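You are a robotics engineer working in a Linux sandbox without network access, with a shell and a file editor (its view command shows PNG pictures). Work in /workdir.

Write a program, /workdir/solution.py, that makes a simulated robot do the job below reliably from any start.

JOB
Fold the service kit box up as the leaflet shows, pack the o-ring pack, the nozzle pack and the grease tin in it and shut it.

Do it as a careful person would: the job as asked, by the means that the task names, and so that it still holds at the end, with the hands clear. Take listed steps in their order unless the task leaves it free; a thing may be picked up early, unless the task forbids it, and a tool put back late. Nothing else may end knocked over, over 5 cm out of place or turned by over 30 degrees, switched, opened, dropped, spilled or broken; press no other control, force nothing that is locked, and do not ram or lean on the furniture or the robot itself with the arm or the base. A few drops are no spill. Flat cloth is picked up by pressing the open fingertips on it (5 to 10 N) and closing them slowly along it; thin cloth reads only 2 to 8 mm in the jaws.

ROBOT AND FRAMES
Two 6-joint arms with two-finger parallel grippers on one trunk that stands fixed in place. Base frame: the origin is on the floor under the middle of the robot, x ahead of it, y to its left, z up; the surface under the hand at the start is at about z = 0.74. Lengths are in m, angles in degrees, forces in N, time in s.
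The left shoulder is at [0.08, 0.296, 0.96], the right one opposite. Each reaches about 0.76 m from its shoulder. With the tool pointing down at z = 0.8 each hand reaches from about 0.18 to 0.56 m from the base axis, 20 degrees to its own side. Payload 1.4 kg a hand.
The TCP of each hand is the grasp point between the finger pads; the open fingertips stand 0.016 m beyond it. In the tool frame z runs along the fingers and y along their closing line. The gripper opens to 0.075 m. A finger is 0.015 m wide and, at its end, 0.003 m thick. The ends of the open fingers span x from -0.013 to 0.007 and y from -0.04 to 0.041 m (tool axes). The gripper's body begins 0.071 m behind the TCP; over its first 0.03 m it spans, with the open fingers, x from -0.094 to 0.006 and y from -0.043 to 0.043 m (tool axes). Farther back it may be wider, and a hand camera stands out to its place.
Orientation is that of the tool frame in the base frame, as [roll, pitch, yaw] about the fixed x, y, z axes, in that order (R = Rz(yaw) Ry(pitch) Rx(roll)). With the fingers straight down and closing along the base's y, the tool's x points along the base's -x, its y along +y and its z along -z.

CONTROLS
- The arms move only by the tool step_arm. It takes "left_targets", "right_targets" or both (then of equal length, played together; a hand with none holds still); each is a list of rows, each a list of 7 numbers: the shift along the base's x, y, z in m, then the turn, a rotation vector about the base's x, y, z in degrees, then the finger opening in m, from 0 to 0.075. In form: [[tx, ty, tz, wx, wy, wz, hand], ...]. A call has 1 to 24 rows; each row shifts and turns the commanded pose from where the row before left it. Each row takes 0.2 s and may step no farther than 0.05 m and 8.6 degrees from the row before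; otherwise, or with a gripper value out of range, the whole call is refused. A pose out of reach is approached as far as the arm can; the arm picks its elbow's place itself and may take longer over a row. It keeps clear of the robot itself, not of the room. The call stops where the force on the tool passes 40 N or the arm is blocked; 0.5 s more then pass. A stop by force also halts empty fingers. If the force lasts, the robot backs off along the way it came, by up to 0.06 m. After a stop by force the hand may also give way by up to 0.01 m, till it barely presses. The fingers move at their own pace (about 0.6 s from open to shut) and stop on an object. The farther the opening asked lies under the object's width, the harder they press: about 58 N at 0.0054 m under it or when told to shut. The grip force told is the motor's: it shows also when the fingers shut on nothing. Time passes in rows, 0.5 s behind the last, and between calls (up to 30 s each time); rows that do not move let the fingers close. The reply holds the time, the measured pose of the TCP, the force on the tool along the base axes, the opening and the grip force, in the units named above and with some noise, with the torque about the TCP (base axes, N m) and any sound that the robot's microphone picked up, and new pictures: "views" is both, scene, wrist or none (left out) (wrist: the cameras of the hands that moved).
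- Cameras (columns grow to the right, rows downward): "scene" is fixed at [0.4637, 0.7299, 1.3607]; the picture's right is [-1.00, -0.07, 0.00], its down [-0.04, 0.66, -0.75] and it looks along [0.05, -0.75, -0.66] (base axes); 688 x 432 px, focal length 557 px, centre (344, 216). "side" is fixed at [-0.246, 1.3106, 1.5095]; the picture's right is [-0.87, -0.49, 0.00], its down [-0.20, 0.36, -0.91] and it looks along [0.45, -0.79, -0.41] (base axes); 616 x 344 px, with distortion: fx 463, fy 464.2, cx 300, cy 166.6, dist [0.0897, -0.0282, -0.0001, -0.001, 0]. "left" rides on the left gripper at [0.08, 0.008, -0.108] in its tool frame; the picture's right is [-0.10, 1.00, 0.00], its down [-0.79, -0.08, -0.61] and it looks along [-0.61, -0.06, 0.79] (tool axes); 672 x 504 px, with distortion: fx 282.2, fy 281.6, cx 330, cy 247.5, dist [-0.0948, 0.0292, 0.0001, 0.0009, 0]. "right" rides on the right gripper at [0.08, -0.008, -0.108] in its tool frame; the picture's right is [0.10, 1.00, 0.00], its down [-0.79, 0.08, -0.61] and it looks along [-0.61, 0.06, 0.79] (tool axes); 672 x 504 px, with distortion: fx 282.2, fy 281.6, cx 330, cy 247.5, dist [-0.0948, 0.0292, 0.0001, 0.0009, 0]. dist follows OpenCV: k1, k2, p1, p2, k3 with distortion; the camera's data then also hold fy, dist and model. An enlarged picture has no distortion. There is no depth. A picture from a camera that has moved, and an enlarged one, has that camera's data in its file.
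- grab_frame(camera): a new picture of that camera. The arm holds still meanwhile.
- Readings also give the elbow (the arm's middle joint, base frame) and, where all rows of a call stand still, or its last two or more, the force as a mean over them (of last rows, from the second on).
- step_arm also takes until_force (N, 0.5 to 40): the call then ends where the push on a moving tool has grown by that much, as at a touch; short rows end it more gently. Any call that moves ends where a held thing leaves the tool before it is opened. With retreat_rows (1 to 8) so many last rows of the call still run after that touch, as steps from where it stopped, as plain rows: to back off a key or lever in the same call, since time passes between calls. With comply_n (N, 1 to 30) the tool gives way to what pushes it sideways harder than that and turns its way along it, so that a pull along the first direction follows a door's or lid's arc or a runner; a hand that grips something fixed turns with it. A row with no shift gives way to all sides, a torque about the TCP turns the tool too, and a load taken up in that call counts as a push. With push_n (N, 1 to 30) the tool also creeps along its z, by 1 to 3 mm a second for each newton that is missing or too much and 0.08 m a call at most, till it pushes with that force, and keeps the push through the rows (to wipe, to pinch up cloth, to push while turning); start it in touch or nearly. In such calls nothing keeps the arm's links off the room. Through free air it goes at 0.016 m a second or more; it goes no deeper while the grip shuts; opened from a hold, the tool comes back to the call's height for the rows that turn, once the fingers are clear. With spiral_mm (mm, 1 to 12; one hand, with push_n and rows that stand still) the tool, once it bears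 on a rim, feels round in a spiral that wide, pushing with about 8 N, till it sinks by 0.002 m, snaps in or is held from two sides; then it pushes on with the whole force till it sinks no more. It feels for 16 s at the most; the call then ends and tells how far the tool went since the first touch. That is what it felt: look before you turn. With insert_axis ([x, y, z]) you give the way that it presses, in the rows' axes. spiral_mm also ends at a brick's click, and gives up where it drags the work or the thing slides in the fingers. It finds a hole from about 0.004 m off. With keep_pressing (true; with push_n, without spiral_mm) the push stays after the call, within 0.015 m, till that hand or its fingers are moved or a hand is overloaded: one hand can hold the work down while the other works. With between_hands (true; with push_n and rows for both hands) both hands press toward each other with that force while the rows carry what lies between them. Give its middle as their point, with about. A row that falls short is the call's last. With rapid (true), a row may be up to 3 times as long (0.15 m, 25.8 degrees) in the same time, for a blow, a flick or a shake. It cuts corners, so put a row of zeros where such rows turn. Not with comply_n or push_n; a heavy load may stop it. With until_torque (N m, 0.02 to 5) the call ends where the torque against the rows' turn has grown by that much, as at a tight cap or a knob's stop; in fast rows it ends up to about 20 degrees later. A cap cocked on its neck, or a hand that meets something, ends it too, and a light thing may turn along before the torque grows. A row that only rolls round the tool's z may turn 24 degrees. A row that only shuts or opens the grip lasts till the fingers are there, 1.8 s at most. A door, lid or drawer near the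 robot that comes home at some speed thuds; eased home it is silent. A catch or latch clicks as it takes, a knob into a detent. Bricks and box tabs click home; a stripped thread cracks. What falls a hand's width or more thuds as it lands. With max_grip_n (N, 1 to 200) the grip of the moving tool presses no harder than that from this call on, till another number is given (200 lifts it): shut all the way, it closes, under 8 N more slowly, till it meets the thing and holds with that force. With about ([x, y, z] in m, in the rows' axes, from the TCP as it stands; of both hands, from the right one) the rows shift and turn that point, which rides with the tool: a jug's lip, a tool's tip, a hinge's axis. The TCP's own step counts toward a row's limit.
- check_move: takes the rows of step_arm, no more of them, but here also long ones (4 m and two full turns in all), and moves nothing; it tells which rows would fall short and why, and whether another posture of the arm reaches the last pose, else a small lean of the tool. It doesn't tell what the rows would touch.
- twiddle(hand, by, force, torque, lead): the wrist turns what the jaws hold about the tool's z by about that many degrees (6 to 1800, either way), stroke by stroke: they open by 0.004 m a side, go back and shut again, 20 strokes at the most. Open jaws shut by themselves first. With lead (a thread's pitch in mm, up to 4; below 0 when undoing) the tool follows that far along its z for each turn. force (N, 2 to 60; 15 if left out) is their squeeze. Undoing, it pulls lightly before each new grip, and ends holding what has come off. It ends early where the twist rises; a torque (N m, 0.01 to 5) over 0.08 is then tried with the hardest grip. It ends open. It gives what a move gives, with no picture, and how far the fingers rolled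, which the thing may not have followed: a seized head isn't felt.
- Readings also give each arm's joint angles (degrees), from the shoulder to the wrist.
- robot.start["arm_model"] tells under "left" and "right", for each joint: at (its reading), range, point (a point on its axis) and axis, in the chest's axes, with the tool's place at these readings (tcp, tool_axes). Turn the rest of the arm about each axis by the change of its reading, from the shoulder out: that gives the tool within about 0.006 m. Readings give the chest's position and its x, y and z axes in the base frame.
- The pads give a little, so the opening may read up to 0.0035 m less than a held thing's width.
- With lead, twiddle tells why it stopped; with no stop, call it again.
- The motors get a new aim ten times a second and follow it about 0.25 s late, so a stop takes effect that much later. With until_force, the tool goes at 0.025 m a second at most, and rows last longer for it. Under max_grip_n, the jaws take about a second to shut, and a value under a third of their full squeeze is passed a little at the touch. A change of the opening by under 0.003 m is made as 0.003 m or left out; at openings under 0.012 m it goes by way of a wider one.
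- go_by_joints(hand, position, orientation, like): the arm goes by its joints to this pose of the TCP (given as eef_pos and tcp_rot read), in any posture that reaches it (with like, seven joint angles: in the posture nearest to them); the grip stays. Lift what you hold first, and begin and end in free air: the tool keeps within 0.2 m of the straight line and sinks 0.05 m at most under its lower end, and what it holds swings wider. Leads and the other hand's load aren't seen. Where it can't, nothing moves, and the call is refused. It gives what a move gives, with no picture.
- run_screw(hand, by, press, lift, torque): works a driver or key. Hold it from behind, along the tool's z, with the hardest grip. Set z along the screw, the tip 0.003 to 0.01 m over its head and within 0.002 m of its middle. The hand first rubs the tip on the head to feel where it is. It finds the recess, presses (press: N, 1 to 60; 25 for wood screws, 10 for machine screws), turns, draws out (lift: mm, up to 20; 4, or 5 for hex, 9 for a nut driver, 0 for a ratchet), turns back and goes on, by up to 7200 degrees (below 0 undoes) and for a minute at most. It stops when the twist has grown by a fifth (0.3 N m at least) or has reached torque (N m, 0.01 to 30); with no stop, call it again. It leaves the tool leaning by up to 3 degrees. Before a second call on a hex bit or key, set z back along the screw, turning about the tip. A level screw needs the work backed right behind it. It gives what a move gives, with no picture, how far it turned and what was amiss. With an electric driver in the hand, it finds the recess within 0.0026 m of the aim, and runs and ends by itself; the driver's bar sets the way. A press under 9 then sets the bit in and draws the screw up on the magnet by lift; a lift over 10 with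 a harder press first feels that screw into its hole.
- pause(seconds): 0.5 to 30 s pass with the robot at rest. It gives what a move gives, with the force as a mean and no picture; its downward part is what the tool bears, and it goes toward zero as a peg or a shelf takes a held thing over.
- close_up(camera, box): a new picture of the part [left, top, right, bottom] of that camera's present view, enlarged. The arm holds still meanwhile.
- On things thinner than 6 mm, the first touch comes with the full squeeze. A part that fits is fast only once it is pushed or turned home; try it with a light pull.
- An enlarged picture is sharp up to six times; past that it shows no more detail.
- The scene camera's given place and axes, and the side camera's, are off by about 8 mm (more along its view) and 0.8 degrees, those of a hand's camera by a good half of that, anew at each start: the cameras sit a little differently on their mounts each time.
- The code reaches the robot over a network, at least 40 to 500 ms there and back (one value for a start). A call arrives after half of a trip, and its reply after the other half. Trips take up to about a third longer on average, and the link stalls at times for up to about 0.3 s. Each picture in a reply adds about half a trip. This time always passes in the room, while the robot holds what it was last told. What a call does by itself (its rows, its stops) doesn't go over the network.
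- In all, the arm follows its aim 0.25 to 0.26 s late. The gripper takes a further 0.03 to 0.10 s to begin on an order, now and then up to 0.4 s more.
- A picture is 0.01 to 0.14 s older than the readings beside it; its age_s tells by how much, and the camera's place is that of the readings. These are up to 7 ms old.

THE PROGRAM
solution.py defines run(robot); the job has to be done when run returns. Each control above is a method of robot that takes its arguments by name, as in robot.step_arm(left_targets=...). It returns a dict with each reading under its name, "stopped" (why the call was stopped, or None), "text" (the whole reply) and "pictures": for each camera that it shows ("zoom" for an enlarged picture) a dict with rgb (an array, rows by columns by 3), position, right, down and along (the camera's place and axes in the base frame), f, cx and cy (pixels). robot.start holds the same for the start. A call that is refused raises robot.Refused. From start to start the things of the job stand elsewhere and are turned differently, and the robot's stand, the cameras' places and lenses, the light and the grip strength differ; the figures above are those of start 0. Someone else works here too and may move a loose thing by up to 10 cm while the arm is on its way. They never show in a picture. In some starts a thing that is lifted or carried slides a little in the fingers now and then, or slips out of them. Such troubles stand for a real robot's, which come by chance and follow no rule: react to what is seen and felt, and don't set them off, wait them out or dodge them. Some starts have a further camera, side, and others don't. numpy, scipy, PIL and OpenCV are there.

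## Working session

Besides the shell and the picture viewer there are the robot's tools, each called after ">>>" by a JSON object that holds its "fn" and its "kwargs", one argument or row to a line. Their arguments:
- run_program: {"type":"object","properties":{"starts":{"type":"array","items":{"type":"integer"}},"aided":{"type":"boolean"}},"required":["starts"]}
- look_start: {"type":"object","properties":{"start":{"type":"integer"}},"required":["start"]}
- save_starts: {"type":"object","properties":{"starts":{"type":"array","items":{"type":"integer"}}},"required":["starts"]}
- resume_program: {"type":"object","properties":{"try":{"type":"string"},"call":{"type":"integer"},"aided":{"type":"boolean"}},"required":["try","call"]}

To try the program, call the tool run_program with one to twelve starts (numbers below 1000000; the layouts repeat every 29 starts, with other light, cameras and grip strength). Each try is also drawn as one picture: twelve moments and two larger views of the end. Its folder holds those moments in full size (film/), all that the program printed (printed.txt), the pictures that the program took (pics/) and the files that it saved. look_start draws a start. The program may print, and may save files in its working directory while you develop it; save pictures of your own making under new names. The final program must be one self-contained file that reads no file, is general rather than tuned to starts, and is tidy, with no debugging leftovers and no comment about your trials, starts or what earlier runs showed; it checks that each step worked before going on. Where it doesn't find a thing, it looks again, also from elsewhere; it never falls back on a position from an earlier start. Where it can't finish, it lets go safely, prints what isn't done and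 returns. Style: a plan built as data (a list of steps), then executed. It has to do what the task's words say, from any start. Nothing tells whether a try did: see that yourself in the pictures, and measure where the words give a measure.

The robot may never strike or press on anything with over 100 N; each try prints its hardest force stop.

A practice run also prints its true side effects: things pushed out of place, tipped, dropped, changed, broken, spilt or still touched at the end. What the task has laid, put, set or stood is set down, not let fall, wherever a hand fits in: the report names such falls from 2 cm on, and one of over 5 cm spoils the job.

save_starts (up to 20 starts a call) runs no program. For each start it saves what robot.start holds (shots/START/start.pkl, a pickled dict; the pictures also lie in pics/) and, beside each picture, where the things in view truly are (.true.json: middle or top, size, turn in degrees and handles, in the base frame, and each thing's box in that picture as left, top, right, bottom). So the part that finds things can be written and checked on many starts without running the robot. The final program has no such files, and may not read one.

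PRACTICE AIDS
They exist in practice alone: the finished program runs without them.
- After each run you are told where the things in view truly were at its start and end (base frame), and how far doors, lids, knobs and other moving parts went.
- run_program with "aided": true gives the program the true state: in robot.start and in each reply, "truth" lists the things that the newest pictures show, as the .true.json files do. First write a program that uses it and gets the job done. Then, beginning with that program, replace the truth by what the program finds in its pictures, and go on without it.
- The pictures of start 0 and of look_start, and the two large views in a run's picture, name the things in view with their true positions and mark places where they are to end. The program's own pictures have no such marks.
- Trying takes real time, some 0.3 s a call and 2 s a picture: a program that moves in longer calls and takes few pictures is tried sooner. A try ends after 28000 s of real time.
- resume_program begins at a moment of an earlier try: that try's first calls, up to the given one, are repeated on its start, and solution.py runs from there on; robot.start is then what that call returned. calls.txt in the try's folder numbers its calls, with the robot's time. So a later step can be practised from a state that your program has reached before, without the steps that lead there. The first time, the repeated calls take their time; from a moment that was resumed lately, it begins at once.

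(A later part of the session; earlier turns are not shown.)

```bash
cd /workdir && cat src/task.py; cat exp/dev.py exp/x2.py
```

```text
# ---------------------------------------------------------------- handling the things

# Poses of the left hand's fingertips for calibration: place (mm), roll, pitch and yaw.
HIGH_VIEWS = [((-30, 60, 160), 0, 0, 0), ((30, 170, 140), -25, 10, -40), ((-20, 0, 140), 12, 12, 30)]
LOW_VIEWS = [((0, 180, 70), -55, 8, 0), ((0, 110, 70), -30, 5, 0), ((-25, 0, 45), 0, 0, 0), ((-20, 60, 90), 22, 10, 0),
             ((0, 60, 70), 0, 10, -80), ((-80, 30, 60), 0, 28, 0), ((-60, 90, 80), -10, 0, 30)]

# The blank's place for folding, and where the card and the hands sweep low over the table (mm).
HOME = pose(None, (.375, 0, TABLE))
WORK_AREA = [np.divide(corners, 1000) for corners in (
    [(170, 140), (610, 135), (670, 70), (670, -70), (605, -165), (545, -215), (345, -295), (170, -295)],
    [(170, 0), (170, 270), (435, 270), (495, 215), (495, 0)])]


def room(points, areas):
    """The least distance of points from the convex hulls of the areas; below zero inside."""
    hulls = [cv2.convexHull(np.float32(area[:, :2])) for area in areas]
    return min(-cv2.pointPolygonTest(hull, (float(p[0]), float(p[1])), True) for hull in hulls for p in points)


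def clear_of_board(way):
    points = apply(way.T, np.vstack(hand_parts(way.opening)))
    return np.hypot(np.maximum(points[:, 0] - BOARD[:, 0].max(), 0), np.maximum(points[:, 2] - BOARD[:, 2].max(), 0)).min() > .026


class Job(Folder):
    """All that the steps of the plan do and check."""

    def __init__(self, robot):
        super().__init__(Rig(robot), None)
        self.eyes = Eyes(self.rig)
        self.things = [Thing("o-ring pack", (75, 45, 18), dark_blue, (32, 25)),
                       Thing("nozzle pack", (85, 36, 19), yellow, (27, -29)),
                       Thing("grease tin", (47, 47, 18), red, (-46, -2))]
        self.looks, self.tips, self.places = {hand: [] for hand in HANDS}, {hand: [] for hand in HANDS}, []
        self.held = {}
        self.seen = dict.fromkeys(HINGES, 0.)

    # Looking and calibrating.

    def find_blank(self):
        self.park(*HANDS)
        for camera in CAMERAS:
            view = self.eyes.take(camera)
            box = search_card([view], Box(pose(None, (.39, 0, TABLE))), .22, 44)
            fit_card([view], box, np.zeros(6), {}, [[.015] * 3 + [.05] * 3], [.015, .01, .006, .003, .002])
            hits = agreement([view], box)
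            if share(hits) > .8 and hits.sum() > 100:
                self.box = box
                return self.survey(HIGH_VIEWS, HOME, .08)
        raise Trouble("no camera shows the blank")

    def survey(self, poses, frame, slack):
        """Calibrate the arms and the cameras on the flat blank, seen from these poses."""
        def seen_from(hand):
            view, arm = self.eyes.aligned(hand, self.box, slack), self.arms[hand]
            return [(arm.q, arm.side, len(self.places), inv(self.box.T) @ view.T)] if view else []

        looks = {hand: seen_from(hand) for hand in HANDS}
        for hand, s in SIGN.items():
            arm = self.arms[hand]
            for (x, y, z), roll, pitch, yaw in poses:
                way = self.way(leaning(s * roll, pitch, s * yaw), (x, s * y, z), OPEN * (z < 50), frame=frame)
                if not arm.reaches(way.T):
                    continue
                self.rig.go(hand, way, speed=.2)
                looks[hand] += seen_from(hand)
                if way.opening:
                    view = self.eyes.take(hand, apply(arm.T, tip_marks(OPEN + .05)))
                    pixels = fingertips_in(view, arm.mount, arm.opening)
                    self.tips[hand] += [] if pixels is None else [(view, arm.opening, pixels)]
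            self.park(hand)
        if min(map(len, looks.values())) <= len(poses) / 2:
            raise Trouble("the hands' cameras show too little of the blank")
        looks = {hand: self.looks[hand] + looks[hand] for hand in HANDS}
        places, misfits = calibrate(self.arms, looks, self.tips, [*self.places, self.box.T])
        self.misfits = misfits
        if np.percentile(misfits, 80) > .002:
            raise Trouble("the views of the blank disagree")
        self.looks, self.places, self.box.T = looks, places, places[-1]
        for hand in HANDS:
            self.rig.go(hand, Way(PARK[hand], 0.))
        self.eyes.register(self.box)

    def look(self, creases={}):
        """Park the hands and see how the card and the things lie now."""
        self.park(*HANDS)
        for margin in (.05, .2):
            views = [self.eyes.take(camera, extent(self.box, margin)) for camera in CAMERAS]
            for thing in self.things:
                if thing.T is not None and not self.packed(thing):
                    thing.find(views, thing.T[:3, 3], .12)
            for view in views:
                view.hidden |= silhouette(view, [t.corners(2) for t in self.things if t.T is not None], 2)
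            box, self.trust = follow_card(views, self.box, self.seen, creases)
            if self.trust > .55:
                self.box, self.seen = box, dict(box.angles)
                return views
        raise Trouble("the pictures do not show the box clearly")

    def search_table(self, things):
        """Look for things all over the table: from the parking poses, then from over either side."""
        for y in (None, .33, .12):
            views = [self.eyes.take("scene")]
            for hand, s in SIGN.items():
                if y:
                    self.rig.go(hand, Way(tool_at(leaning(0, 5), np.array([.30, s * y, .96])), 0.), speed=.2)
                views.append(self.eyes.take(hand))
                self.park(hand)
            things = [thing for thing in things if not thing.find(views, np.array([.42, -.02, TABLE]), .42)]
            if not things:
                return
        raise Trouble(f"the {things[0].name} is nowhere to be seen")

    # Moving things.

    def hand_for(self, thing):
        return "left" if thing.T[1, 3] > self.box.T[1, 3] else "right"

    def reaching(self, hand, point, roll=0, push=(0, 0, 0)):
        """Shut fingertips at a point, leaning by a roll, and outward where it is far."""
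        out = (point - self.arms[hand].shoulder) * [1, 1, 0]
        tilt = np.clip((np.linalg.norm(out) - .43) * 210, 0, 42)
        R = rotvec(np.cross(unit(out), UP) * np.radians(tilt)) @ leaning(roll)
        return Way(tool_at(R, point), 0., push)

    def slide(self, tracks, force, lean=0):
        """Press fingertips on the first points of their tracks and draw what lies there along."""
        def ways(part, push=0, pull=0):
            return {hand: [self.reaching(hand, p, -SIGN[hand] * lean, pull * unit(track[-1] - track[0]) - push * UP)
                           for p in track[part]] for hand, track in tracks.items()}

        for hand, (first,) in ways(slice(1)).items():
            self.approach(hand, first.moved(.01 * UP), within=.002)
        self.rig.move(ways(slice(1), 2), .012)
        self.rig.move(ways(slice(1), force), .012)
        self.rig.move(ways(slice(None), force, .4 * force), .05)
        self.rig.move({hand: self.rise(hand, .04) for hand in tracks}, .05)

    def straighten(self):
        """Slide the blank toward its place. The fingertips creep on the card, so they go further."""
        d = difference(self.box.T, HOME)
        d *= min(1.15, .13 / np.linalg.norm(d[:3]))
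        self.slide({hand: [apply(shifted(self.box.T, d * t), (-.01, .105 * s, CARD)) for t in np.linspace(0, 1, 6)]
                    for hand, s in SIGN.items()}, 11, 20)

    def others(self, thing):
        return [other.corners() for other in self.things if other is not thing]

    def sweep(self):
        """The area that the blank covers on its way to its working place."""
        return [np.vstack([outline_points(self.box), outline_points(Box(HOME))])]

    def grasp_for(self, hand, thing):
        """The best way to take a thing from above, if there is one."""
        yaws = np.arange(-90, 91, 15) if thing.round else (yaw_of(thing.T) + 90) % 180 + np.array([-270, -90, 90])
        opening = min(thing.size[1] + .024, OPEN)
        ways = {yaw: Way(tool_at(leaning(0, 0, yaw), thing.T[:3, 3] + .005 * UP), opening) for yaw in yaws if abs(yaw) < 130}

        def merit(yaw):
            fingers = apply(ways[yaw].T, block((-20, 7), np.array([-1, 1]) * (opening * 500 + 5), 0))
            return min(room(fingers, self.others(thing)), .012) - 1e-5 * abs(yaw)

        for yaw in sorted(ways, key=merit, reverse=True):
            if self.arms[hand].reaches(ways[yaw].T, ways[yaw].moved(.07 * UP).T) and clear_of_board(ways[yaw]):
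                return ways[yaw]

    def draw_near(self, hand, thing):
        """Draw a thing that cannot be taken where it lies to where it can."""
        start, areas = thing.T[:3, 3], [*self.others(thing), outline_points(self.box)]
        ends = block(np.arange(min(start[0] * 1000 + 60, 380), 540, 15), np.arange(-335, 255, 15), TABLE * 1000)
        ends = ends[np.abs(np.linalg.norm((ends - self.arms[hand].shoulder)[:, :2], axis=1) - .36) < .07]
        end = max(ends, key=lambda end: 3 * min(room(np.linspace(start, end, 6)[2:], areas), .055) - np.linalg.norm(end - start))
        self.slide({hand: np.linspace(start, end, 6) + thing.size[2] * UP}, 5)
        thing.T = pose(thing.T[:3, :3], end)

    def pick(self, thing):
        """Take a thing up and tell the hand; a thing that first had to be drawn nearer gives None."""
        hand = self.hand_for(thing)
        for _ in range(4):
            seen, grasp = thing.T[:3, 3], self.grasp_for(hand, thing)
            over = grasp.moved(.06 * UP) if grasp else self.reaching(hand, seen + .08 * UP)
            self.approach(hand, over, self.headroom(hand), .003)
            if not thing.find([self.eyes.take(hand)], seen, .12):
                self.park(hand)
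                self.search_table([thing])
                return None
            if np.linalg.norm(thing.T[:3, 3] - seen) < .012:
                break
        grasp = self.grasp_for(hand, thing)
        if grasp is None:
            return self.draw_near(hand, thing)
        self.rig.go(hand, grasp.moved(.025 * UP))
        self.rig.reach(hand, grasp, speed=.06, within=.002)
        self.rig.grip(hand, 0., max_grip_n=25)
        self.held[hand] = thing
        self.check_hold(hand)
        thing.T = self.arms[hand].T @ inv(grasp.T) @ thing.T
        return hand

    def headroom(self, hand):
        """The height for the fingertips to cross the box at."""
        return max(outline_points(self.box)[:, 2].max() - TABLE + .02, .065) if hand == "right" else .075

    def check_hold(self, hand):
        thing = self.held[hand]
        if abs(self.arms[hand].opening - thing.size[1] + .001) > .005:
            raise Trouble(f"the {thing.name} is not held properly")

    def put(self, hand, target, height):
        """Carry the held thing to a pose and set it down there."""
        thing, arm = self.held[hand], self.arms[hand]
        hold = inv(thing.T) @ arm.T
        askew = yaw_of(hold @ pose(DOWN))
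        there = Way(target @ pose(rz(-askew if thing.round else 180 * round(askew / 180))) @ hold, 0.)
        self.approach(hand, there.moved(min(height - .005, .058) * UP), height, .003)
        self.check_hold(hand)
        self.rig.go(hand, there.moved(.015 * UP), speed=.06)
        self.rig.reach(hand, there, speed=.04, within=.0015)
        thing.T = target
        self.release(hand)

    def release(self, hand):
        self.rig.grip(hand, min(self.held.pop(hand).size[1] + .009, OPEN), max_grip_n=200)

    def set_aside(self, areas):
        """Move the first thing that lies in any of these areas to a free spot."""
        thing = self.in_the_way(areas)[0]
        hand = self.pick(thing)
        if hand:
            spots = block(np.arange(385, 540, 10), np.arange(185, 256, 10) if hand == "left" else np.arange(-335, -200, 10), 740)
            spots = spots[np.linalg.norm((spots - self.arms[hand].shoulder)[:, :2], axis=1) < .468]
            outline = thing.corners() @ thing.T[:3, :3] - thing.T[:3, 3] @ thing.T[:3, :3]
            spot = max(spots, key=lambda p: 3 * min(room(outline + p, [*areas, *self.others(thing)]), .02)
                       + min(room(outline + p, WORK_AREA), .015) - .02 * p[0] - .1 * abs(p[1]))
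            self.put(hand, pose(None, spot), .035)
            thing.aside = spot

    def in_the_way(self, areas):
        """The things in these areas, except those for which there is no better spot."""
        return [thing for thing in self.things if not self.packed(thing) and room(thing.corners(), areas) < .004
                and np.linalg.norm(thing.T[:3, 3] - thing.aside) > .015]

    def packed(self, thing):
        return bool(np.all(np.abs(apply(inv(self.box.T), thing.corners()) - [.002, 0, .012]) < [.06, .081, .02]))

    def withdraw(self):
        """Set down what is held, let go of the card, and park."""
        for hand, arm in self.arms.items():
            with suppress(*self.rig.troubles):
                if hand in self.held and arm.opening > .01:
                    self.rig.go(hand, Way(arm.T, 0.).moved((TABLE + .005 - apply(arm.T, TIP)[2]) * UP), until_force=8)
            with suppress(*self.rig.troubles):
                if hand in self.held:
                    self.release(hand)
                elif apply(arm.T, TIP)[2] < TABLE + .19:
                    self.rig.back_off(hand)
        for hand in HANDS * 2:
            with suppress(*self.rig.troubles):
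                self.park(hand)

    def pack(self, thing):
        hand = self.pick(thing)
        if hand:
            self.put(hand, self.frame @ pose(None, (*np.divide(thing.berth, 1000), CARD - .001)), self.headroom(hand))

    def lies_at(self, T, within=.012, turn=3):
        d = difference(self.box.T, T)
        return np.linalg.norm(d[:3]) < within and abs(np.degrees(d[5])) < turn


# ---------------------------------------------------------------- the plan

Step = namedtuple("Step", "name act done creases tries", defaults=({}, 3))


def plan(job):
    def bend(name, act, crease, low, high, creases):
        return Step(name, act, lambda: low <= job.box.angles[crease] <= high, creases)

    def place(name, act, x, y):
        turned = pose(rz(-90), (x, y, TABLE))
        return Step(name, partial(act, turned), partial(job.lies_at, turned, .016, 4))

    def clear(name, areas):
        return Step(name, lambda: job.set_aside(areas()), lambda: not job.in_the_way(areas()), {}, 9)

    front = {"front wall": (0, 96), "wall top": (0, 96)}
    back = {"back wall": (0, 96)}
    return [
        Step("find the blank", job.find_blank, lambda: len(job.places) > 0, None),
        Step("find the things to pack", partial(job.search_table, job.things),
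             lambda: all(thing.T is not None for thing in job.things), None),
        clear("clear the blank's way", job.sweep),
        Step("lay the blank straight", job.straighten, partial(job.lies_at, HOME), {}, 7),
        clear("make room for folding", lambda: WORK_AREA),
        Step("calibrate close to the blank", lambda: job.survey(LOW_VIEWS, job.box.T, .01), lambda: len(job.places) > 1),
        bend("lift the right side", job.lift_right_side, "right side", 6, 110, {"right side": (0, 45)}),
        bend("lift the left side", job.lift_left_side, "left side", 6, 110, {"right side": (0, 111), "left side": (0, 45)}),
        *[bend(f"stand the {hand} side up", partial(job.stand_side, hand), f"{hand} side", 76, 100, {f"{hand} side": (0, 111)})
          for hand in ("right", "left")],
        *[bend(f"fold the {hand} {end} ear in", partial(job.fold_ear, hand, end), f"{hand} {end} ear", 76, 106,
               {f"{hand} {end} ear": (0, 135)}) for hand in HANDS for end in ENDS],
        place("turn the front to the left", job.turn_box, .385, .045),
        bend("lift the front wall", job.lift_front, "front wall", 7, 100, {"front wall": (0, 60)}),
        bend("bend the front wall's top", job.roll_front, "wall top", 45, 110, front),
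        Step("lock the front wall", job.lock_front,
             lambda: job.box.angles["front wall"] > 82 and job.box.angles["wall top"] + job.box.angles["inner wall"] > 168,
             front | {"inner wall": (0, 111)}),
        place("bring the left wing within reach", job.shift_tray, .365, .12),
        bend("raise the back wall and fold the left wing", partial(job.fold_wing, "left"), "left wing", 80, 104,
             back | {"left wing": (0, 120)}),
        place("bring the right wing within reach", job.shift_tray, .40, .14),
        bend("fold the right wing", partial(job.fold_wing, "right"), "right wing", 80, 104, back | {"right wing": (0, 120)}),
        place("bring the tuck within reach", job.shift_tray, .38, .11),
        bend("fold the tuck", job.bend_tuck, "tuck", 48, 95, back | {"tuck": (0, 96)}),
        place("bring the box between the hands", job.shift_tray, .36, .025),
        *[Step(f"pack the {thing.name}", partial(job.pack, thing), partial(job.packed, thing), {}, 7) for thing in job.things],
        bend("shut the box", job.shut, "lid", 86, 100, back | {"lid": (0, 96), "tuck": (30, 102)}),
    ]


def carry_out(job, step):
    """Do a step till the pictures show it done, or its tries are used up."""
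    for _ in range(step.tries):
        if step.done():
            return True
        for action in [step.act] + [partial(job.look, step.creases)] * (step.creases is not None):
            try:
                action()
            except job.rig.troubles as trouble:
                print(f"{step.name}: {trouble}")
                job.withdraw()
    return step.done()


def run(robot):
    job = Job(robot)
    steps = plan(job)
    while steps and carry_out(job, steps[0]):
        steps.pop(0)
    job.withdraw()
    print("Not done: " + "; ".join(step.name for step in steps) if steps else "The box is folded, packed and shut.")

import pickle, os, time, traceback
np.set_printoptions(precision=1,suppress=True,linewidth=200)
def truth_angles(truth):
    out={}
    for t in truth:
        if 'now' in t and t['name'].startswith('service kit box '):
            n=t['name'][16:].replace('lid wing','wing')
            out[n if n in HINGES else 'tuck' if ('flap' in n or 'tuck' in n) else n]=t['now']
    return out
def truth_box(truth):
    T={t['name']:t for t in truth}; A=[];B=[]
    ref={'':(0,0),' left front ear':(-94.3,109),' right front ear':(-94.3,-109),' left side':(0,109.2),' right side':(0,-109.2),' inner wall':(-143.1,0),' front wall':(-91.9,0),' wall top':(-117.7,0),' back wall':(91.9,0),' left back ear':(91.1,109),' right back ear':(91.1,-109),' lid':(178.3,0),' left lid wing':(181.1,98.8),' right lid wing':(181.1,-98.8)}
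    for k,p in ref.items():
        if 'service kit box'+k in T: A.append(complex(*p)/1000); B.append(complex(*T['service kit box'+k]['centre'][:2]))
    A,B=np.array(A),np.array(B); r=((B-B.mean())*np.conj(A-A.mean())).sum(); r/=abs(r); c=B.mean()-r*A.mean()
    return pose(rz(np.degrees(np.angle(r))),[c.real,c.imag,.74])
def overlay(view,box,name=None):
    im=np.ascontiguousarray(view.rgb[...,::-1]); k,P,u,n=visible_edges(view,box); ok=agreement([view],box)
    im[view.hidden>0]=im[view.hidden>0]//2+np.uint8([60,0,0])
    for p,o in zip(u,ok): cv2.circle(im,(int(p[0]*16),int(p[1]*16)),16,(0,200,0) if o else (0,0,255),-1,cv2.LINE_AA,4)
    if name: cv2.imwrite(name,im)
    return im
def abbr(k): return ''.join(w[0] for w in k.split()).upper()
def short(a): return ' '.join(abbr(k)+f'={v:.0f}' for k,v in a.items() if abs(v)>2.5)
COST={}
import builtins
def print(*a,echo=False):
    with open('log.txt','a') as f: builtins.print(*a,file=f)
    if echo or str(a[0]).startswith(('FAILED','end call')): builtins.print(*a)
class Count:
    def __init__(s,robot,n=0): s.robot=robot; s.n=n; s.start=robot.start; s.Refused=robot.Refused; s.truth={}; s.fresh={}; s.t=0; s.note(robot.start)
    def note(s,r):
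        s.t=r.get('time_s',s.t)
        if r.get('truth') and r.get('pictures'):
            s.truth|={t['name']:t for t in r['truth']}; s.fresh|={t['name']:t for t in r['truth']}
    def __getattr__(s,k):
        f=getattr(s.robot,k)
        def g(**kw):
            s.n+=1; t=time.time(); r=f(**kw); s.note(r); c=COST.setdefault(k,[0,0]); c[0]+=1; c[1]+=time.time()-t
            extra=[l[:200] for l in r['text'].split('\n') if not l.startswith(('time','left_','right_','chest','left joints','right joints')) and 'times; it has' not in l and l.strip() and l!='taken' and not l.startswith('stops so far')]
            if extra: print('  call',s.n,extra)
            return r
        return g
def register_module():
    import sys,types
    m=types.ModuleType(__name__); m.__dict__.update(globals()); sys.modules[__name__]=m
def lean_view(v):
    v=copy.copy(v); v.rgb=cv2.imencode('.png',v.rgb)[1]; v.hidden=cv2.imencode('.png',v.hidden)[1]; v.white=None; v.tints=None; return v
def full_view(v,table=None):
    v=copy.copy(v); v.rgb=cv2.imdecode(v.rgb,1); v.hidden=cv2.imdecode(v.hidden,0); v.white=cv2.GaussianBlur(v.rgb.min(2).astype(np.float32)/255,(0,0),.6); return v
def save(name,job):
    register_module(); r=job.rig.robot; job.rig.robot=None; rep=job.rig.reply; job.rig.reply=None
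    for t in job.tips.values():
        for v,_,_ in t: v.tints=v.white=v.rgb=v.hidden=None
    pickle.dump((r.n,job),open(f'ck_{name}.pkl','wb')); job.rig.robot=r; job.rig.reply=rep
class U(pickle.Unpickler):
    def find_class(s,m,n): return globals()[n] if n in globals() and not m.startswith(('numpy','scipy','builtins')) else super().find_class(m,n)
def load(path,robot):
    n,job=U(open('/workdir/runs/'+path,'rb')).load(); job.rig.robot=Count(robot,n); job.rig.reply=robot.start
    return job
def load_of(arm):
    qa=arm.chain.ik(arm.aim,arm.q); J=arm.chain.jacobian(arm.q)[1]
    tau=(qa-arm.q-arm.lead(arm.q,arm.side))*arm.STIFFNESS; w=1/(arm.FRICTION*arm.STIFFNESS)
    return np.linalg.lstsq(J[:3].T*w[:,None],tau*w,rcond=None)[0]
def true_place(job):
    T=job.rig.robot.truth; b=T.get('service kit box')
    if not b: return None
    ax=[T[k]['axis'] for k in T if k.endswith(('front wall','back wall')) and k in job.rig.robot.fresh]
    yaw=np.degrees(np.arctan2(-ax[0][0],ax[0][1])) if ax and not b.get('tilt') else b['yaw']+90
    return np.array(b['centre']),(yaw-yaw_of(job.box.T)+90)%180-90,b.get('tilt')
def report(job,tag):
    r=job.rig.robot; b=job.box
    out=f'{tag} t{r.t:.0f} trust{getattr(job,"trust",0):.2f} box{b.T[:2,3]*1000} {yaw_of(b.T):.1f} {short(b.angles)}'
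    p=true_place(job)
    if p:
        ta=truth_angles(r.fresh.values())
        out+=f' || off{(p[0]-b.T[:3,3])[:2]*1000} {p[1]:.1f}'+(f' tilt{p[2]}' if p[2] else '')+' true: '+' '.join(f'{abbr(k)}={v:.0f}' for k,v in ta.items() if abs(v-b.angles[k])>2.5)
        for t in job.things:
            if t.T is not None and t.name in r.fresh:
                c=r.fresh[t.name]; e=(np.array(c['centre'])-t.T[:3,3])[:2]*1000-(p[0]-b.T[:3,3])[:2]*1000; y=0 if t.round else (c['yaw']-yaw_of(t.T)+90)%180-90
                if np.abs(e).max()>3.5 or abs(y)>4 or c.get('tilt'): out+=f' !{t.name[:3]}{e} {y:.0f} m{t.match:.2f} tilt{c.get("tilt")}'
    print(out)
def say(job,tag,h=None,finger=0,cam='scene'):
    r=job.rig.robot; r.fresh={}; r.grab_frame(camera=cam); out='    '+tag
    if h:
        a=job.arms[h]; out+=f' {job.tip(h,finger)} F{job.frame[:3,:3].T@load_of(a)} o{a.opening*1000:.1f}'
    p=true_place(job); print(out,short(truth_angles(r.fresh.values())),f'box{(p[0]-job.box.T[:3,3])*1000} {p[1]:.0f} t{p[2]}' if p else '')
_follow=follow_card; _look=Job.look; _survey=Job.survey; _find=Thing.find
LOOKS=[]
def follow_card(views,box,before,creases):
    LOOKS.append(([lean_view(v) for v in views],copy.deepcopy(box),dict(before),dict(creases))); return _follow(views,box,before,creases)
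def look(job,creases={}):
    r=job.rig.robot; r.fresh={}; LOOKS.clear(); t=time.process_time()
    try: views=_look(job,creases)
    finally:
        register_module(); pickle.dump((LOOKS[:],list(r.fresh.values()),job.things,job.eyes.table),open(f'look_{r.n:04d}.pkl','wb'))
    cv2.imwrite(f'look_{r.n:04d}.jpg',np.hstack([cv2.resize(overlay(v,job.box),(600,int(600*v.size[1]/v.size[0])))[:376] for v in views]))
    report(job,f'  look{r.n} cpu{time.process_time()-t:.1f}'); return views
def survey(job,*a):
    try: _survey(job,*a)
    finally: print('  survey',[len(v) for v in job.looks.values()],[len(v) for v in job.tips.values()],getattr(job,'misfits',np.zeros(0))*1000)
    report(job,'  surveyed')
def find(t,views,centre,reach):
    ok=_find(t,views,centre,reach)
    if len(views)==1 or reach>.2: print(f'    {t.name} m{t.match:.2f}',t.T[:3,3]*1000 if ok else None,f'{yaw_of(t.T):.0f}' if ok else '')
    return ok
Job.look=look; Job.survey=survey; Thing.find=find
RESUME=None; UNTIL=None
def run(robot):
    t0=time.time()
    if RESUME: job=load(f'{RESUME[0]}/ck_{RESUME[1]}.pkl',robot); first=RESUME[1]
    else: job=Job(Count(robot)); first=0
    steps=plan(job)
    for k,step in list(enumerate(steps))[first:UNTIL]:
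        save(k,job)
        if not step.done(): print(f'[{k}] {step.name} call {job.rig.robot.n} real{time.time()-t0:.0f}')
        if not carry_out(job,step): print('FAILED',step.name); break
    else: save(k+1,job); print('end call',job.rig.robot.n,f'real{time.time()-t0:.0f}')
    job.withdraw(); print('cost',{k:(n,round(t)) for k,(n,t) in COST.items()})
def run(robot):
    job=load('057_start9/ck_17.pkl',robot); self=job; rig=job.rig
    self.pin("right", 0, -25, 35)
    self.raise_front()
    self.rig.go("left", self.over_front(48), speed=.03)
    self.rig.follow("left", [self.over_front(a) for a in (55, 70, 85, 95, 105, 115, 130, 145, 158)], .03); say(job,'over','left',-1)
    self.rig.grip("left", .026); say(job,'23','left',1)
    self.rig.go("left", self.way(leaning(), (0, 71, 14), .026, 1), speed=.02); say(job,'at','left',1)
    for k in range(2):
        self.rig.grip("left", 0., max_grip_n=200); say(job,f'pinch {rig.reply["left_grip_force"]}','left')
        self.rig.go("left", self.way(leaning(), (0, 65.6, 12), 0.,0,-12*UP), speed=.03); say(job,'push','left')
        for f in (15,8,4):
            self.rig.grip("left", 0., max_grip_n=f); say(job,f'ease {rig.reply["left_grip_force"]}','left')
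        self.rig.go("left", Way(self.arms['left'].T,0.))
        self.rig.grip("left", .018, max_grip_n=200); say(job,'open','left')
        self.rig.reach("left", self.way(leaning(), (0, 65.6, 16), .018), speed=.02)
    self.rig.grip("left", .03); self.box.angles |= {"front wall": 89, "wall top": 83, "inner wall": 96}
    job.look()
```

```bash
cd /workdir && cat src/vision.py src/track.py
```

```text
# ---------------------------------------------------------------- seeing the card

class View:
    """A picture with its camera."""

    def __init__(self, picture, T=None):
        self.rgb = picture["rgb"]
        self.f = np.array([picture["f"], picture.get("fy", picture["f"])])
        self.c = np.array([picture["cx"], picture["cy"]])
        self.dist = np.array(picture.get("dist", np.zeros(5)), float)
        axes = np.array([picture["right"], picture["down"], picture["along"]]).T
        self.told = pose(Rotation.from_matrix(axes).as_matrix(), picture["position"])
        self.T = self.told if T is None else T
        self.size = np.array(self.rgb.shape[1::-1])
        self.white = cv2.GaussianBlur(self.rgb.min(2).astype(np.float32) / 255, (0, 0), .6)
        self.hidden = np.zeros(self.rgb.shape[:2], np.uint8)

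    def project(self, points, T=None):
        """Pixels of points; those behind the camera land far outside the picture."""
        p = apply(inv(self.T if T is None else T), points)
        x = p[..., :2] / np.maximum(p[..., 2:], 1e-3)
        r2 = np.minimum((x ** 2).sum(-1, keepdims=True), 3)
        k1, k2, p1, p2, _ = self.dist
        skew = 2 * x[..., :1] * x[..., 1:] * [p1, p2] + (r2 + 2 * x ** 2) * [p2, p1]
        return (x * (1 + k1 * r2 + k2 * r2 ** 2) + skew) * self.f + self.c - .5

    def rays(self, pixels):
        K = np.array([[self.f[0], 0, self.c[0] - .5], [0, self.f[1], self.c[1] - .5], [0, 0, 1]])
        x = cv2.undistortPointsIter(np.asarray(pixels, float).reshape(-1, 1, 2), K, self.dist, None, None,
                                    (cv2.TERM_CRITERIA_COUNT, 20, 0))[:, 0]
        return np.c_[x, np.ones(len(x))] @ self.T[:3, :3].T

    def on_level(self, pixels, z):
        d = self.rays(pixels)
        return self.T[:3, 3] + d * ((z - self.T[2, 3]) / np.minimum(d[:, 2:], -1e-3))

    def sample(self, image, pixels):
        p = np.asarray(pixels, np.float32)
        return map_coordinates(image, [p[..., 1], p[..., 0]], order=1, mode="nearest")

    def from_above(self, image, xs, ys, z):
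        """An image of this view laid on a level grid; what is out of sight is not a number."""
        u = self.project(np.stack(np.broadcast_arrays(xs[:, None], ys[None, :], z), -1)).astype(np.float32)
        return cv2.remap(image, u[..., 0], u[..., 1], cv2.INTER_LINEAR, borderValue=np.nan)

    def shows(self, pixels, margin=2):
        inside = ((pixels >= margin) & (pixels < self.size - 1 - margin)).all(-1)
        u = np.clip(np.round(pixels), 0, self.size - 1).astype(int)
        return inside & (self.hidden[u[..., 1], u[..., 0]] == 0)


# ---------------------------------------------------------------- fitting the card to pictures

def card_edges(spacing=3.):
    """Points along the panels' edges: panel, panel beyond its crease (or -1), crease, place on
    the flat blank, direction and outward normal."""
    names = list(PANELS)
    outlines = [(name, PANELS[name][3]) for name in HINGES] + [("floor", SLOT), ("floor", mirrored(SLOT))]
    found = []
    for name, outline in outlines:
        creases = [other for other in HINGES if other == name or PANELS[other][0] == name]
        for a, b in zip(np.array(outline, float), np.roll(outline, -1, 0)):
            length = np.linalg.norm(b - a)
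            along = (b - a) / length
            on = [c for c in creases if abs(along @ PANELS[c][2]) > .99 and
                  abs((a - PANELS[c][1]) @ [along[1], -along[0]]) < 1.6]
            beyond = names.index(PANELS[name][0] if on[0] == name else on[0]) if on else -1
            for s in np.linspace(1.5, length - 1.5, int(length / spacing) + 1) if length > 5 else ():
                found.append((names.index(name), beyond, HINGES.index(on[0]) if on else 0,
                              *(a + s * along) / 1000, *along, -along[1], along[0]))
    found = np.array(found)
    return *found[:, :3].T.astype(int), *[np.c_[found[:, k:k + 2], np.zeros(len(found))] for k in (3, 5, 7)]


def carried_by(name):
    return [] if name == "floor" else [name] + carried_by(PANELS[name][0])


def half_planes(outline):
    hull = cv2.convexHull(np.float32(outline) / 1000, clockwise=False)[:, 0].astype(float)
    d = np.roll(hull, -1, 0) - hull
    normals = np.c_[d[:, 1], -d[:, 0]] / np.linalg.norm(d, axis=1, keepdims=True)
    return normals, (normals * hull).sum(1)


EDGE_PANEL, EDGE_BEYOND, EDGE_CREASE, EDGE_POINT, EDGE_ALONG, EDGE_OUT = card_edges()
CARRIED = np.array([[hinge in carried_by(name) for hinge in HINGES] for name in PANELS])
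HULLS = [half_planes(PANELS[name][3]) for name in PANELS]


def in_line(frames, eye, points, own):
    """Which points have a panel other than their own before them, and which behind them."""
    before, behind = np.zeros((2, len(points)), bool)
    distance = np.linalg.norm(points - eye, axis=1)
    for k, (F, (normals, bounds)) in enumerate(zip(frames, HULLS)):
        e, p = apply(inv(F), eye), apply(inv(F), points)
        for level in (0, CARD):
            t = (level - e[2]) / np.where(np.abs(p[:, 2] - e[2]) < 1e-9, 1e-9, p[:, 2] - e[2])
            hit = (t > 0) & (own != k) & ((e[:2] + t[:, None] * (p[:, :2] - e[:2])) @ normals.T < bounds + .0003).all(1)
            before |= hit & ((1 - t) * distance > .002)
            behind |= hit & ((t - 1) * distance > .005)
    return before, behind


def visible_edges(view, box, among=True):
    """Edge points where the camera sees white card end: index, place, pixel, outward normal there.

    These are cut edges whose dark face shows, and cuts and folds that stand against the room.
    """
    frames = np.array([F for F in map(box.frames().get, PANELS)])
    eye = view.T[:3, 3]
    inner = np.array([apply(inv(F), eye)[2] > CARD / 2 for F in frames])
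    folded = np.array([box.angles[name] > 40 for name in HINGES])
    k = np.flatnonzero(among & ((EDGE_BEYOND < 0) | folded[EDGE_CREASE] & ~inner[EDGE_PANEL] & inner[EDGE_BEYOND]))
    panel = EDGE_PANEL[k]
    P, along, out = (np.einsum("nij,nj->ni", frames[panel, :3, :3], v) for v in (
        EDGE_POINT[k] + np.outer(inner[panel], [0, 0, CARD]), EDGE_ALONG[k], EDGE_OUT[k]))
    P += frames[panel, :3, 3]
    u = view.project(P)
    t = view.project(P + 1e-4 * along) - u
    n = np.c_[-t[:, 1], t[:, 0]] / (np.linalg.norm(t, axis=1, keepdims=True) + 1e-12)
    across = ((view.project(P + 1e-4 * out) - u) * n).sum(1)
    n *= np.sign(across)[:, None]
    depth = np.maximum((P - eye) @ view.T[:3, 2], 1e-3)
    slant = np.abs(across) * 1e4 * depth / view.f[0]
    dark = (EDGE_BEYOND[k] < 0) & (((eye - P) * out).sum(1) * CARD * view.f[0] / depth ** 2 > .8)
    before, behind = in_line(frames, eye, P, panel)
    good = view.shows(u) & (depth > .03) & (slant > .12) & ~before & (dark | ~behind)
    return k[good], P[good], u[good], n[good]


def find_edges(view, u, n, radius):
    """Where white card ends along each normal: offset in pixels and strength."""
    s = np.arange(-radius - 1, radius + 1.01, .5)
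    line = u[:, None] + n[:, None] * s[None, :, None]
    white = view.sample(view.white, line)
    fall = (white[:, :-2] - white[:, 2:]) / (white[:, :-2] + .25) * view.shows(line[:, 1:-1], 0)
    s = s[1:-1]
    j = np.clip((np.minimum(fall, .2 + .2 * fall) * np.exp(-(s / radius) ** 2)).argmax(1), 1, len(s) - 2)
    rows = np.arange(len(j))
    drop = white[:, :-2] - white[:, 2:]
    for _ in range(2):
        j = np.clip(j + np.sign(drop[rows, j + 1] - drop[rows, j - 1]).astype(int) *
                    (np.maximum(drop[rows, j + 1], drop[rows, j - 1]) > drop[rows, j]), 1, len(s) - 2)
    a, b, c = drop[rows, j - 1], drop[rows, j], drop[rows, j + 1]
    return s[j] + .25 * np.clip((a - c) / np.minimum(a - 2 * b + c, -1e-6), -2, 2), fall[rows, j]


def twisted(T, d, centre):
    R = rotvec(d[3:])
    return pose(R, centre + d[:3] - R @ centre) @ T


def fit_card(views, box, place, bends, cameras, radii, among=True):
    """Fit the card, and the cameras, to the edges in the views.

    place, bends and cameras are the spreads of the box's pose, of its creases and of each
    camera's pose; radii are the search widths of the rounds, in metres.
    """
    centre = box.T[:3, 3].copy()
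    spread = np.r_[place, np.radians([bends.get(name, 0) for name in HINGES]), np.ravel(cameras)] + 1e-7
    x = np.zeros(len(spread))
    first, starts = box, [view.T for view in views]
    for radius in radii:
        found = []
        for view in views:
            k, P, u, n = visible_edges(view, box, among)
            reach = float(np.clip(radius * view.f[0] / np.linalg.norm(centre - view.T[:3, 3]), 1.5, 45))
            offset, strength = find_edges(view, u, n, reach)
            local = np.einsum("nij,nj->ni", np.array([inv(F) for F in map(box.frames().get, PANELS)])[EDGE_PANEL[k]],
                              np.c_[P, np.ones(len(P))])
            good = strength > .06
            found.append((EDGE_PANEL[k][good], local[good], (u + n * offset[:, None])[good], n[good], reach))
        for _ in range(3):
            frames = box.frames()
            stack = np.array([frames[name] for name in PANELS])
            pivots = np.array([apply(frames[name], hinge_line(name)[0]) for name in HINGES])
            axes = np.array([frames[name][:3, :3] @ hinge_line(name)[1] for name in HINGES])
            H, g = np.diag(spread ** -2.), x / spread ** 2
            for i, (view, (panel, local, target, n, reach)) in enumerate(zip(views, found)):
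                P = np.einsum("nij,nj->ni", stack[panel], local)[:, :3]
                u = view.project(P)
                r = ((u - target) * n).sum(1)
                G = np.stack([((view.project(P + e) - u) * n).sum(1) / 1e-5 for e in np.eye(3) * 1e-5], 1)
                J = np.zeros((len(P), len(x)))
                J[:, :6] = np.c_[G, np.cross(P - centre, G)]
                J[:, 6:20] = np.einsum("nhi,ni->nh", np.cross(axes, P[:, None] - pivots), G) * CARRIED[panel]
                J[:, 20 + 6 * i:26 + 6 * i] = -J[:, :6]
                scale = max(.5, reach / 4)
                w = 1 / (1 + (r / scale) ** 2) ** 2 / (2.5 * scale) ** 2
                H += J.T @ (J * w[:, None])
                g += J.T @ (w * r)
            x -= np.linalg.solve(H, g)
            box = Box(twisted(first.T, x[:6], centre),
                      {name: first.angles[name] + np.degrees(x[6 + j]) for j, name in enumerate(HINGES)})
            for i, view in enumerate(views):
                view.T = twisted(starts[i], x[20 + 6 * i:26 + 6 * i], centre)
    box.spread = np.sqrt(np.diag(np.linalg.inv(H)))
    return box


def agreement(views, box, among=True, within=.0015):
    """For each edge point in sight, whether the picture has an edge there."""
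    found = []
    for view in views:
        _, _, u, n = visible_edges(view, box, among)
        reach = max(within * view.f[0] / np.linalg.norm(box.T[:3, 3] - view.T[:3, 3]), 1)
        offset, strength = find_edges(view, u, n, 1.5 * reach)
        found.append((strength > .06) & (np.abs(offset) < reach))
    return np.concatenate(found)


def share(hits):
    return hits.sum() / (len(hits) + 4)


def edges_carried_by(creases):
    """Which edge points move with any of these creases."""
    return CARRIED[:, [HINGES.index(name) for name in creases]].any(1)[EDGE_PANEL]


def scan_crease(views, box, crease, angles, among=True):
    """The card with a crease at that of the angles which the pictures bear out best."""
    among = edges_carried_by([crease]) & among

    def score(angle):
        hits = agreement(views, box.bent({crease: angle}), among, .0025)
        return 2 * hits.sum() - len(hits) - .05 * abs(angle - box.angles[crease])

    return box.bent({crease: max(angles, key=score)})


def search_card(views, box, reach, turn, among=True, cell=.004):
    """The card, shifted by up to reach and turned by up to turn to where its outline stands out best."""
    n, m = int(reach / cell), int(.32 / cell)
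    turns = np.arange(-turn, turn + .1, 2)
    grid = np.arange(-n - m, n + m + 1) * cell
    centre = box.T[:3, 3]
    total = np.zeros((len(turns), 2 * n + 1, 2 * n + 1), np.float32)
    for view in views:
        whole = copy.copy(view)
        whole.shows = lambda pixels: np.ones(len(pixels), bool)
        _, P, u, normal = (v[::4] for v in visible_edges(whole, box, among))
        light = np.where(view.hidden, np.nan, np.log(view.white + .1)).astype(np.float32)
        step = normal * .005 * view.f[0] / np.linalg.norm(P - view.T[:3, 3], axis=1, keepdims=True)
        levels = np.round((P[:, 2] - TABLE - CARD) / .015) * .015 + TABLE + CARD
        for z in np.unique(levels):
            image = view.from_above(light, centre[0] + grid, centre[1] + grid, z)
            here = (levels == z) & (np.abs(u - view.c) < 1.6 * view.f).all(1)
            if here.any():
                pairs = np.stack([view.on_level(u[here] + s * step[here], z) - centre for s in (-1, 1)], 1)
                for sheet, angle in zip(total, turns):
                    for (i, j), (k, l) in np.clip(np.round((pairs @ rz(angle).T)[..., :2] / cell).astype(int) + m, 0, 2 * m):
                        fall = image[i:i + 2 * n + 1, j:j + 2 * n + 1] - image[k:k + 2 * n + 1, l:l + 2 * n + 1]
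                        sheet += np.where(np.isnan(fall), 0, np.clip(fall, -.4, .4) - .1)
    a, i, j = np.unravel_index(total.argmax(), total.shape)
    return Box(twisted(box.T, np.array([(i - n) * cell, (j - n) * cell, 0, 0, 0, np.radians(turns[a])]), centre), box.angles)


# ---------------------------------------------------------------- calibration

TIP_MARK = np.array([.0065, .0012, .012])


def tip_marks(opening):
    return np.array([TIP_MARK * [1, s, 1] + [0, s * opening / 2, 0] for s in (1, -1)])


def fingertips_in(view, mount, opening):
    """Pixels of the two fingertips in an enlarged picture of the hand's own camera."""
    red = cv2.GaussianBlur(view.rgb[..., 0].astype(np.float32), (0, 0), 1)
    rows, columns = np.indices(red.shape)
    found = []
    for mark in tip_marks(opening):
        u = view.project(mark, mount)
        mm = view.f[0] * .001 / np.linalg.norm(mark - mount[:3, 3])
        near = np.hypot(columns - u[0], rows - u[1]) < 18 * mm
        dark = np.percentile(red[near], 4)
        light = np.percentile(red[near & (red > dark + 40)], 25) if (red[near] > dark + 40).any() else dark
        count, labels, stats, _ = cv2.connectedComponentsWithStats((near & (red < (dark + light) / 2)).astype(np.uint8))
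        if count < 2:
            return None
        y, x = np.nonzero(labels == 1 + stats[1:, cv2.CC_STAT_AREA].argmax())
        end = y < y.min() + 2.5 * mm
        if np.ptp(x[end]) > 7 * mm or np.hypot(x[end].mean() - u[0], y.min() - u[1]) > 15 * mm:
            return None
        found.append([x[end].mean(), y[end].mean()])
    return np.array(found)


def calibrate(arms, looks, tips, places):
    """Fit each arm's joint offsets, base and camera mount to its views of the blank.

    looks: per hand, (joints, sides, number of the blank's place, camera pose in the box frame);
    tips: per hand, (view, opening, pixels). Gives the blank's places and the misfit of each look.
    """
    spread = np.r_[np.radians([1.5] * 6), [.006] * 3, np.radians([.8] * 3), [.004] * 3, np.radians([.4] * 3),
                   [.001] * 3, np.radians([.2] * 3)]
    shoulder = {hand: arm.chain.points[1] for hand, arm in arms.items()}
    first = 3 * len(places)

    def misfits(x):
        moved = [twisted(T, np.array([dx, dy, 0, 0, 0, turn]) * .05, T[:3, 3])
                 for T, (dx, dy, turn) in zip(places, x[:first].reshape(-1, 3) * [1, 1, 4])]
        seen, pixels = [], []
        for (hand, arm), p in zip(arms.items(), x[first:].reshape(len(arms), -1) * spread):
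            arm.offsets = p[:6]
            arm.base = twisted(np.eye(4), p[6:12], shoulder[hand])
            arm.mount = arm.told_mount @ shifted(np.eye(4), p[12:18])
            arm.flange = shifted(np.eye(4), p[18:])
            for q, side, place, camera in looks[hand]:
                d = difference(arm.true_pose(q, side), moved[place] @ camera @ inv(arm.mount))
                seen.append(d / np.repeat([.0005, .002], 3) / max(np.linalg.norm(camera[:3, 3]) / .25, 1) ** 2)
            for view, opening, found in tips[hand]:
                pixels.append((view.project(tip_marks(opening), arm.mount) - found).ravel() / (view.f[0] * .001))
        return moved, np.array(seen), np.ravel(pixels)

    def residuals(x, soft):
        _, seen, pixels = misfits(x)
        return np.r_[(seen / (1 + (seen / soft) ** 2) ** .25).ravel(), pixels, x]

    x = np.zeros(first + len(arms) * len(spread))
    for soft in (30, 3):
        x = least_squares(residuals, x, x_scale="jac", max_nfev=6, args=(soft,)).x
    moved, seen, _ = misfits(x)
    return moved, np.linalg.norm(seen[:, :3], axis=1) * .0005
```

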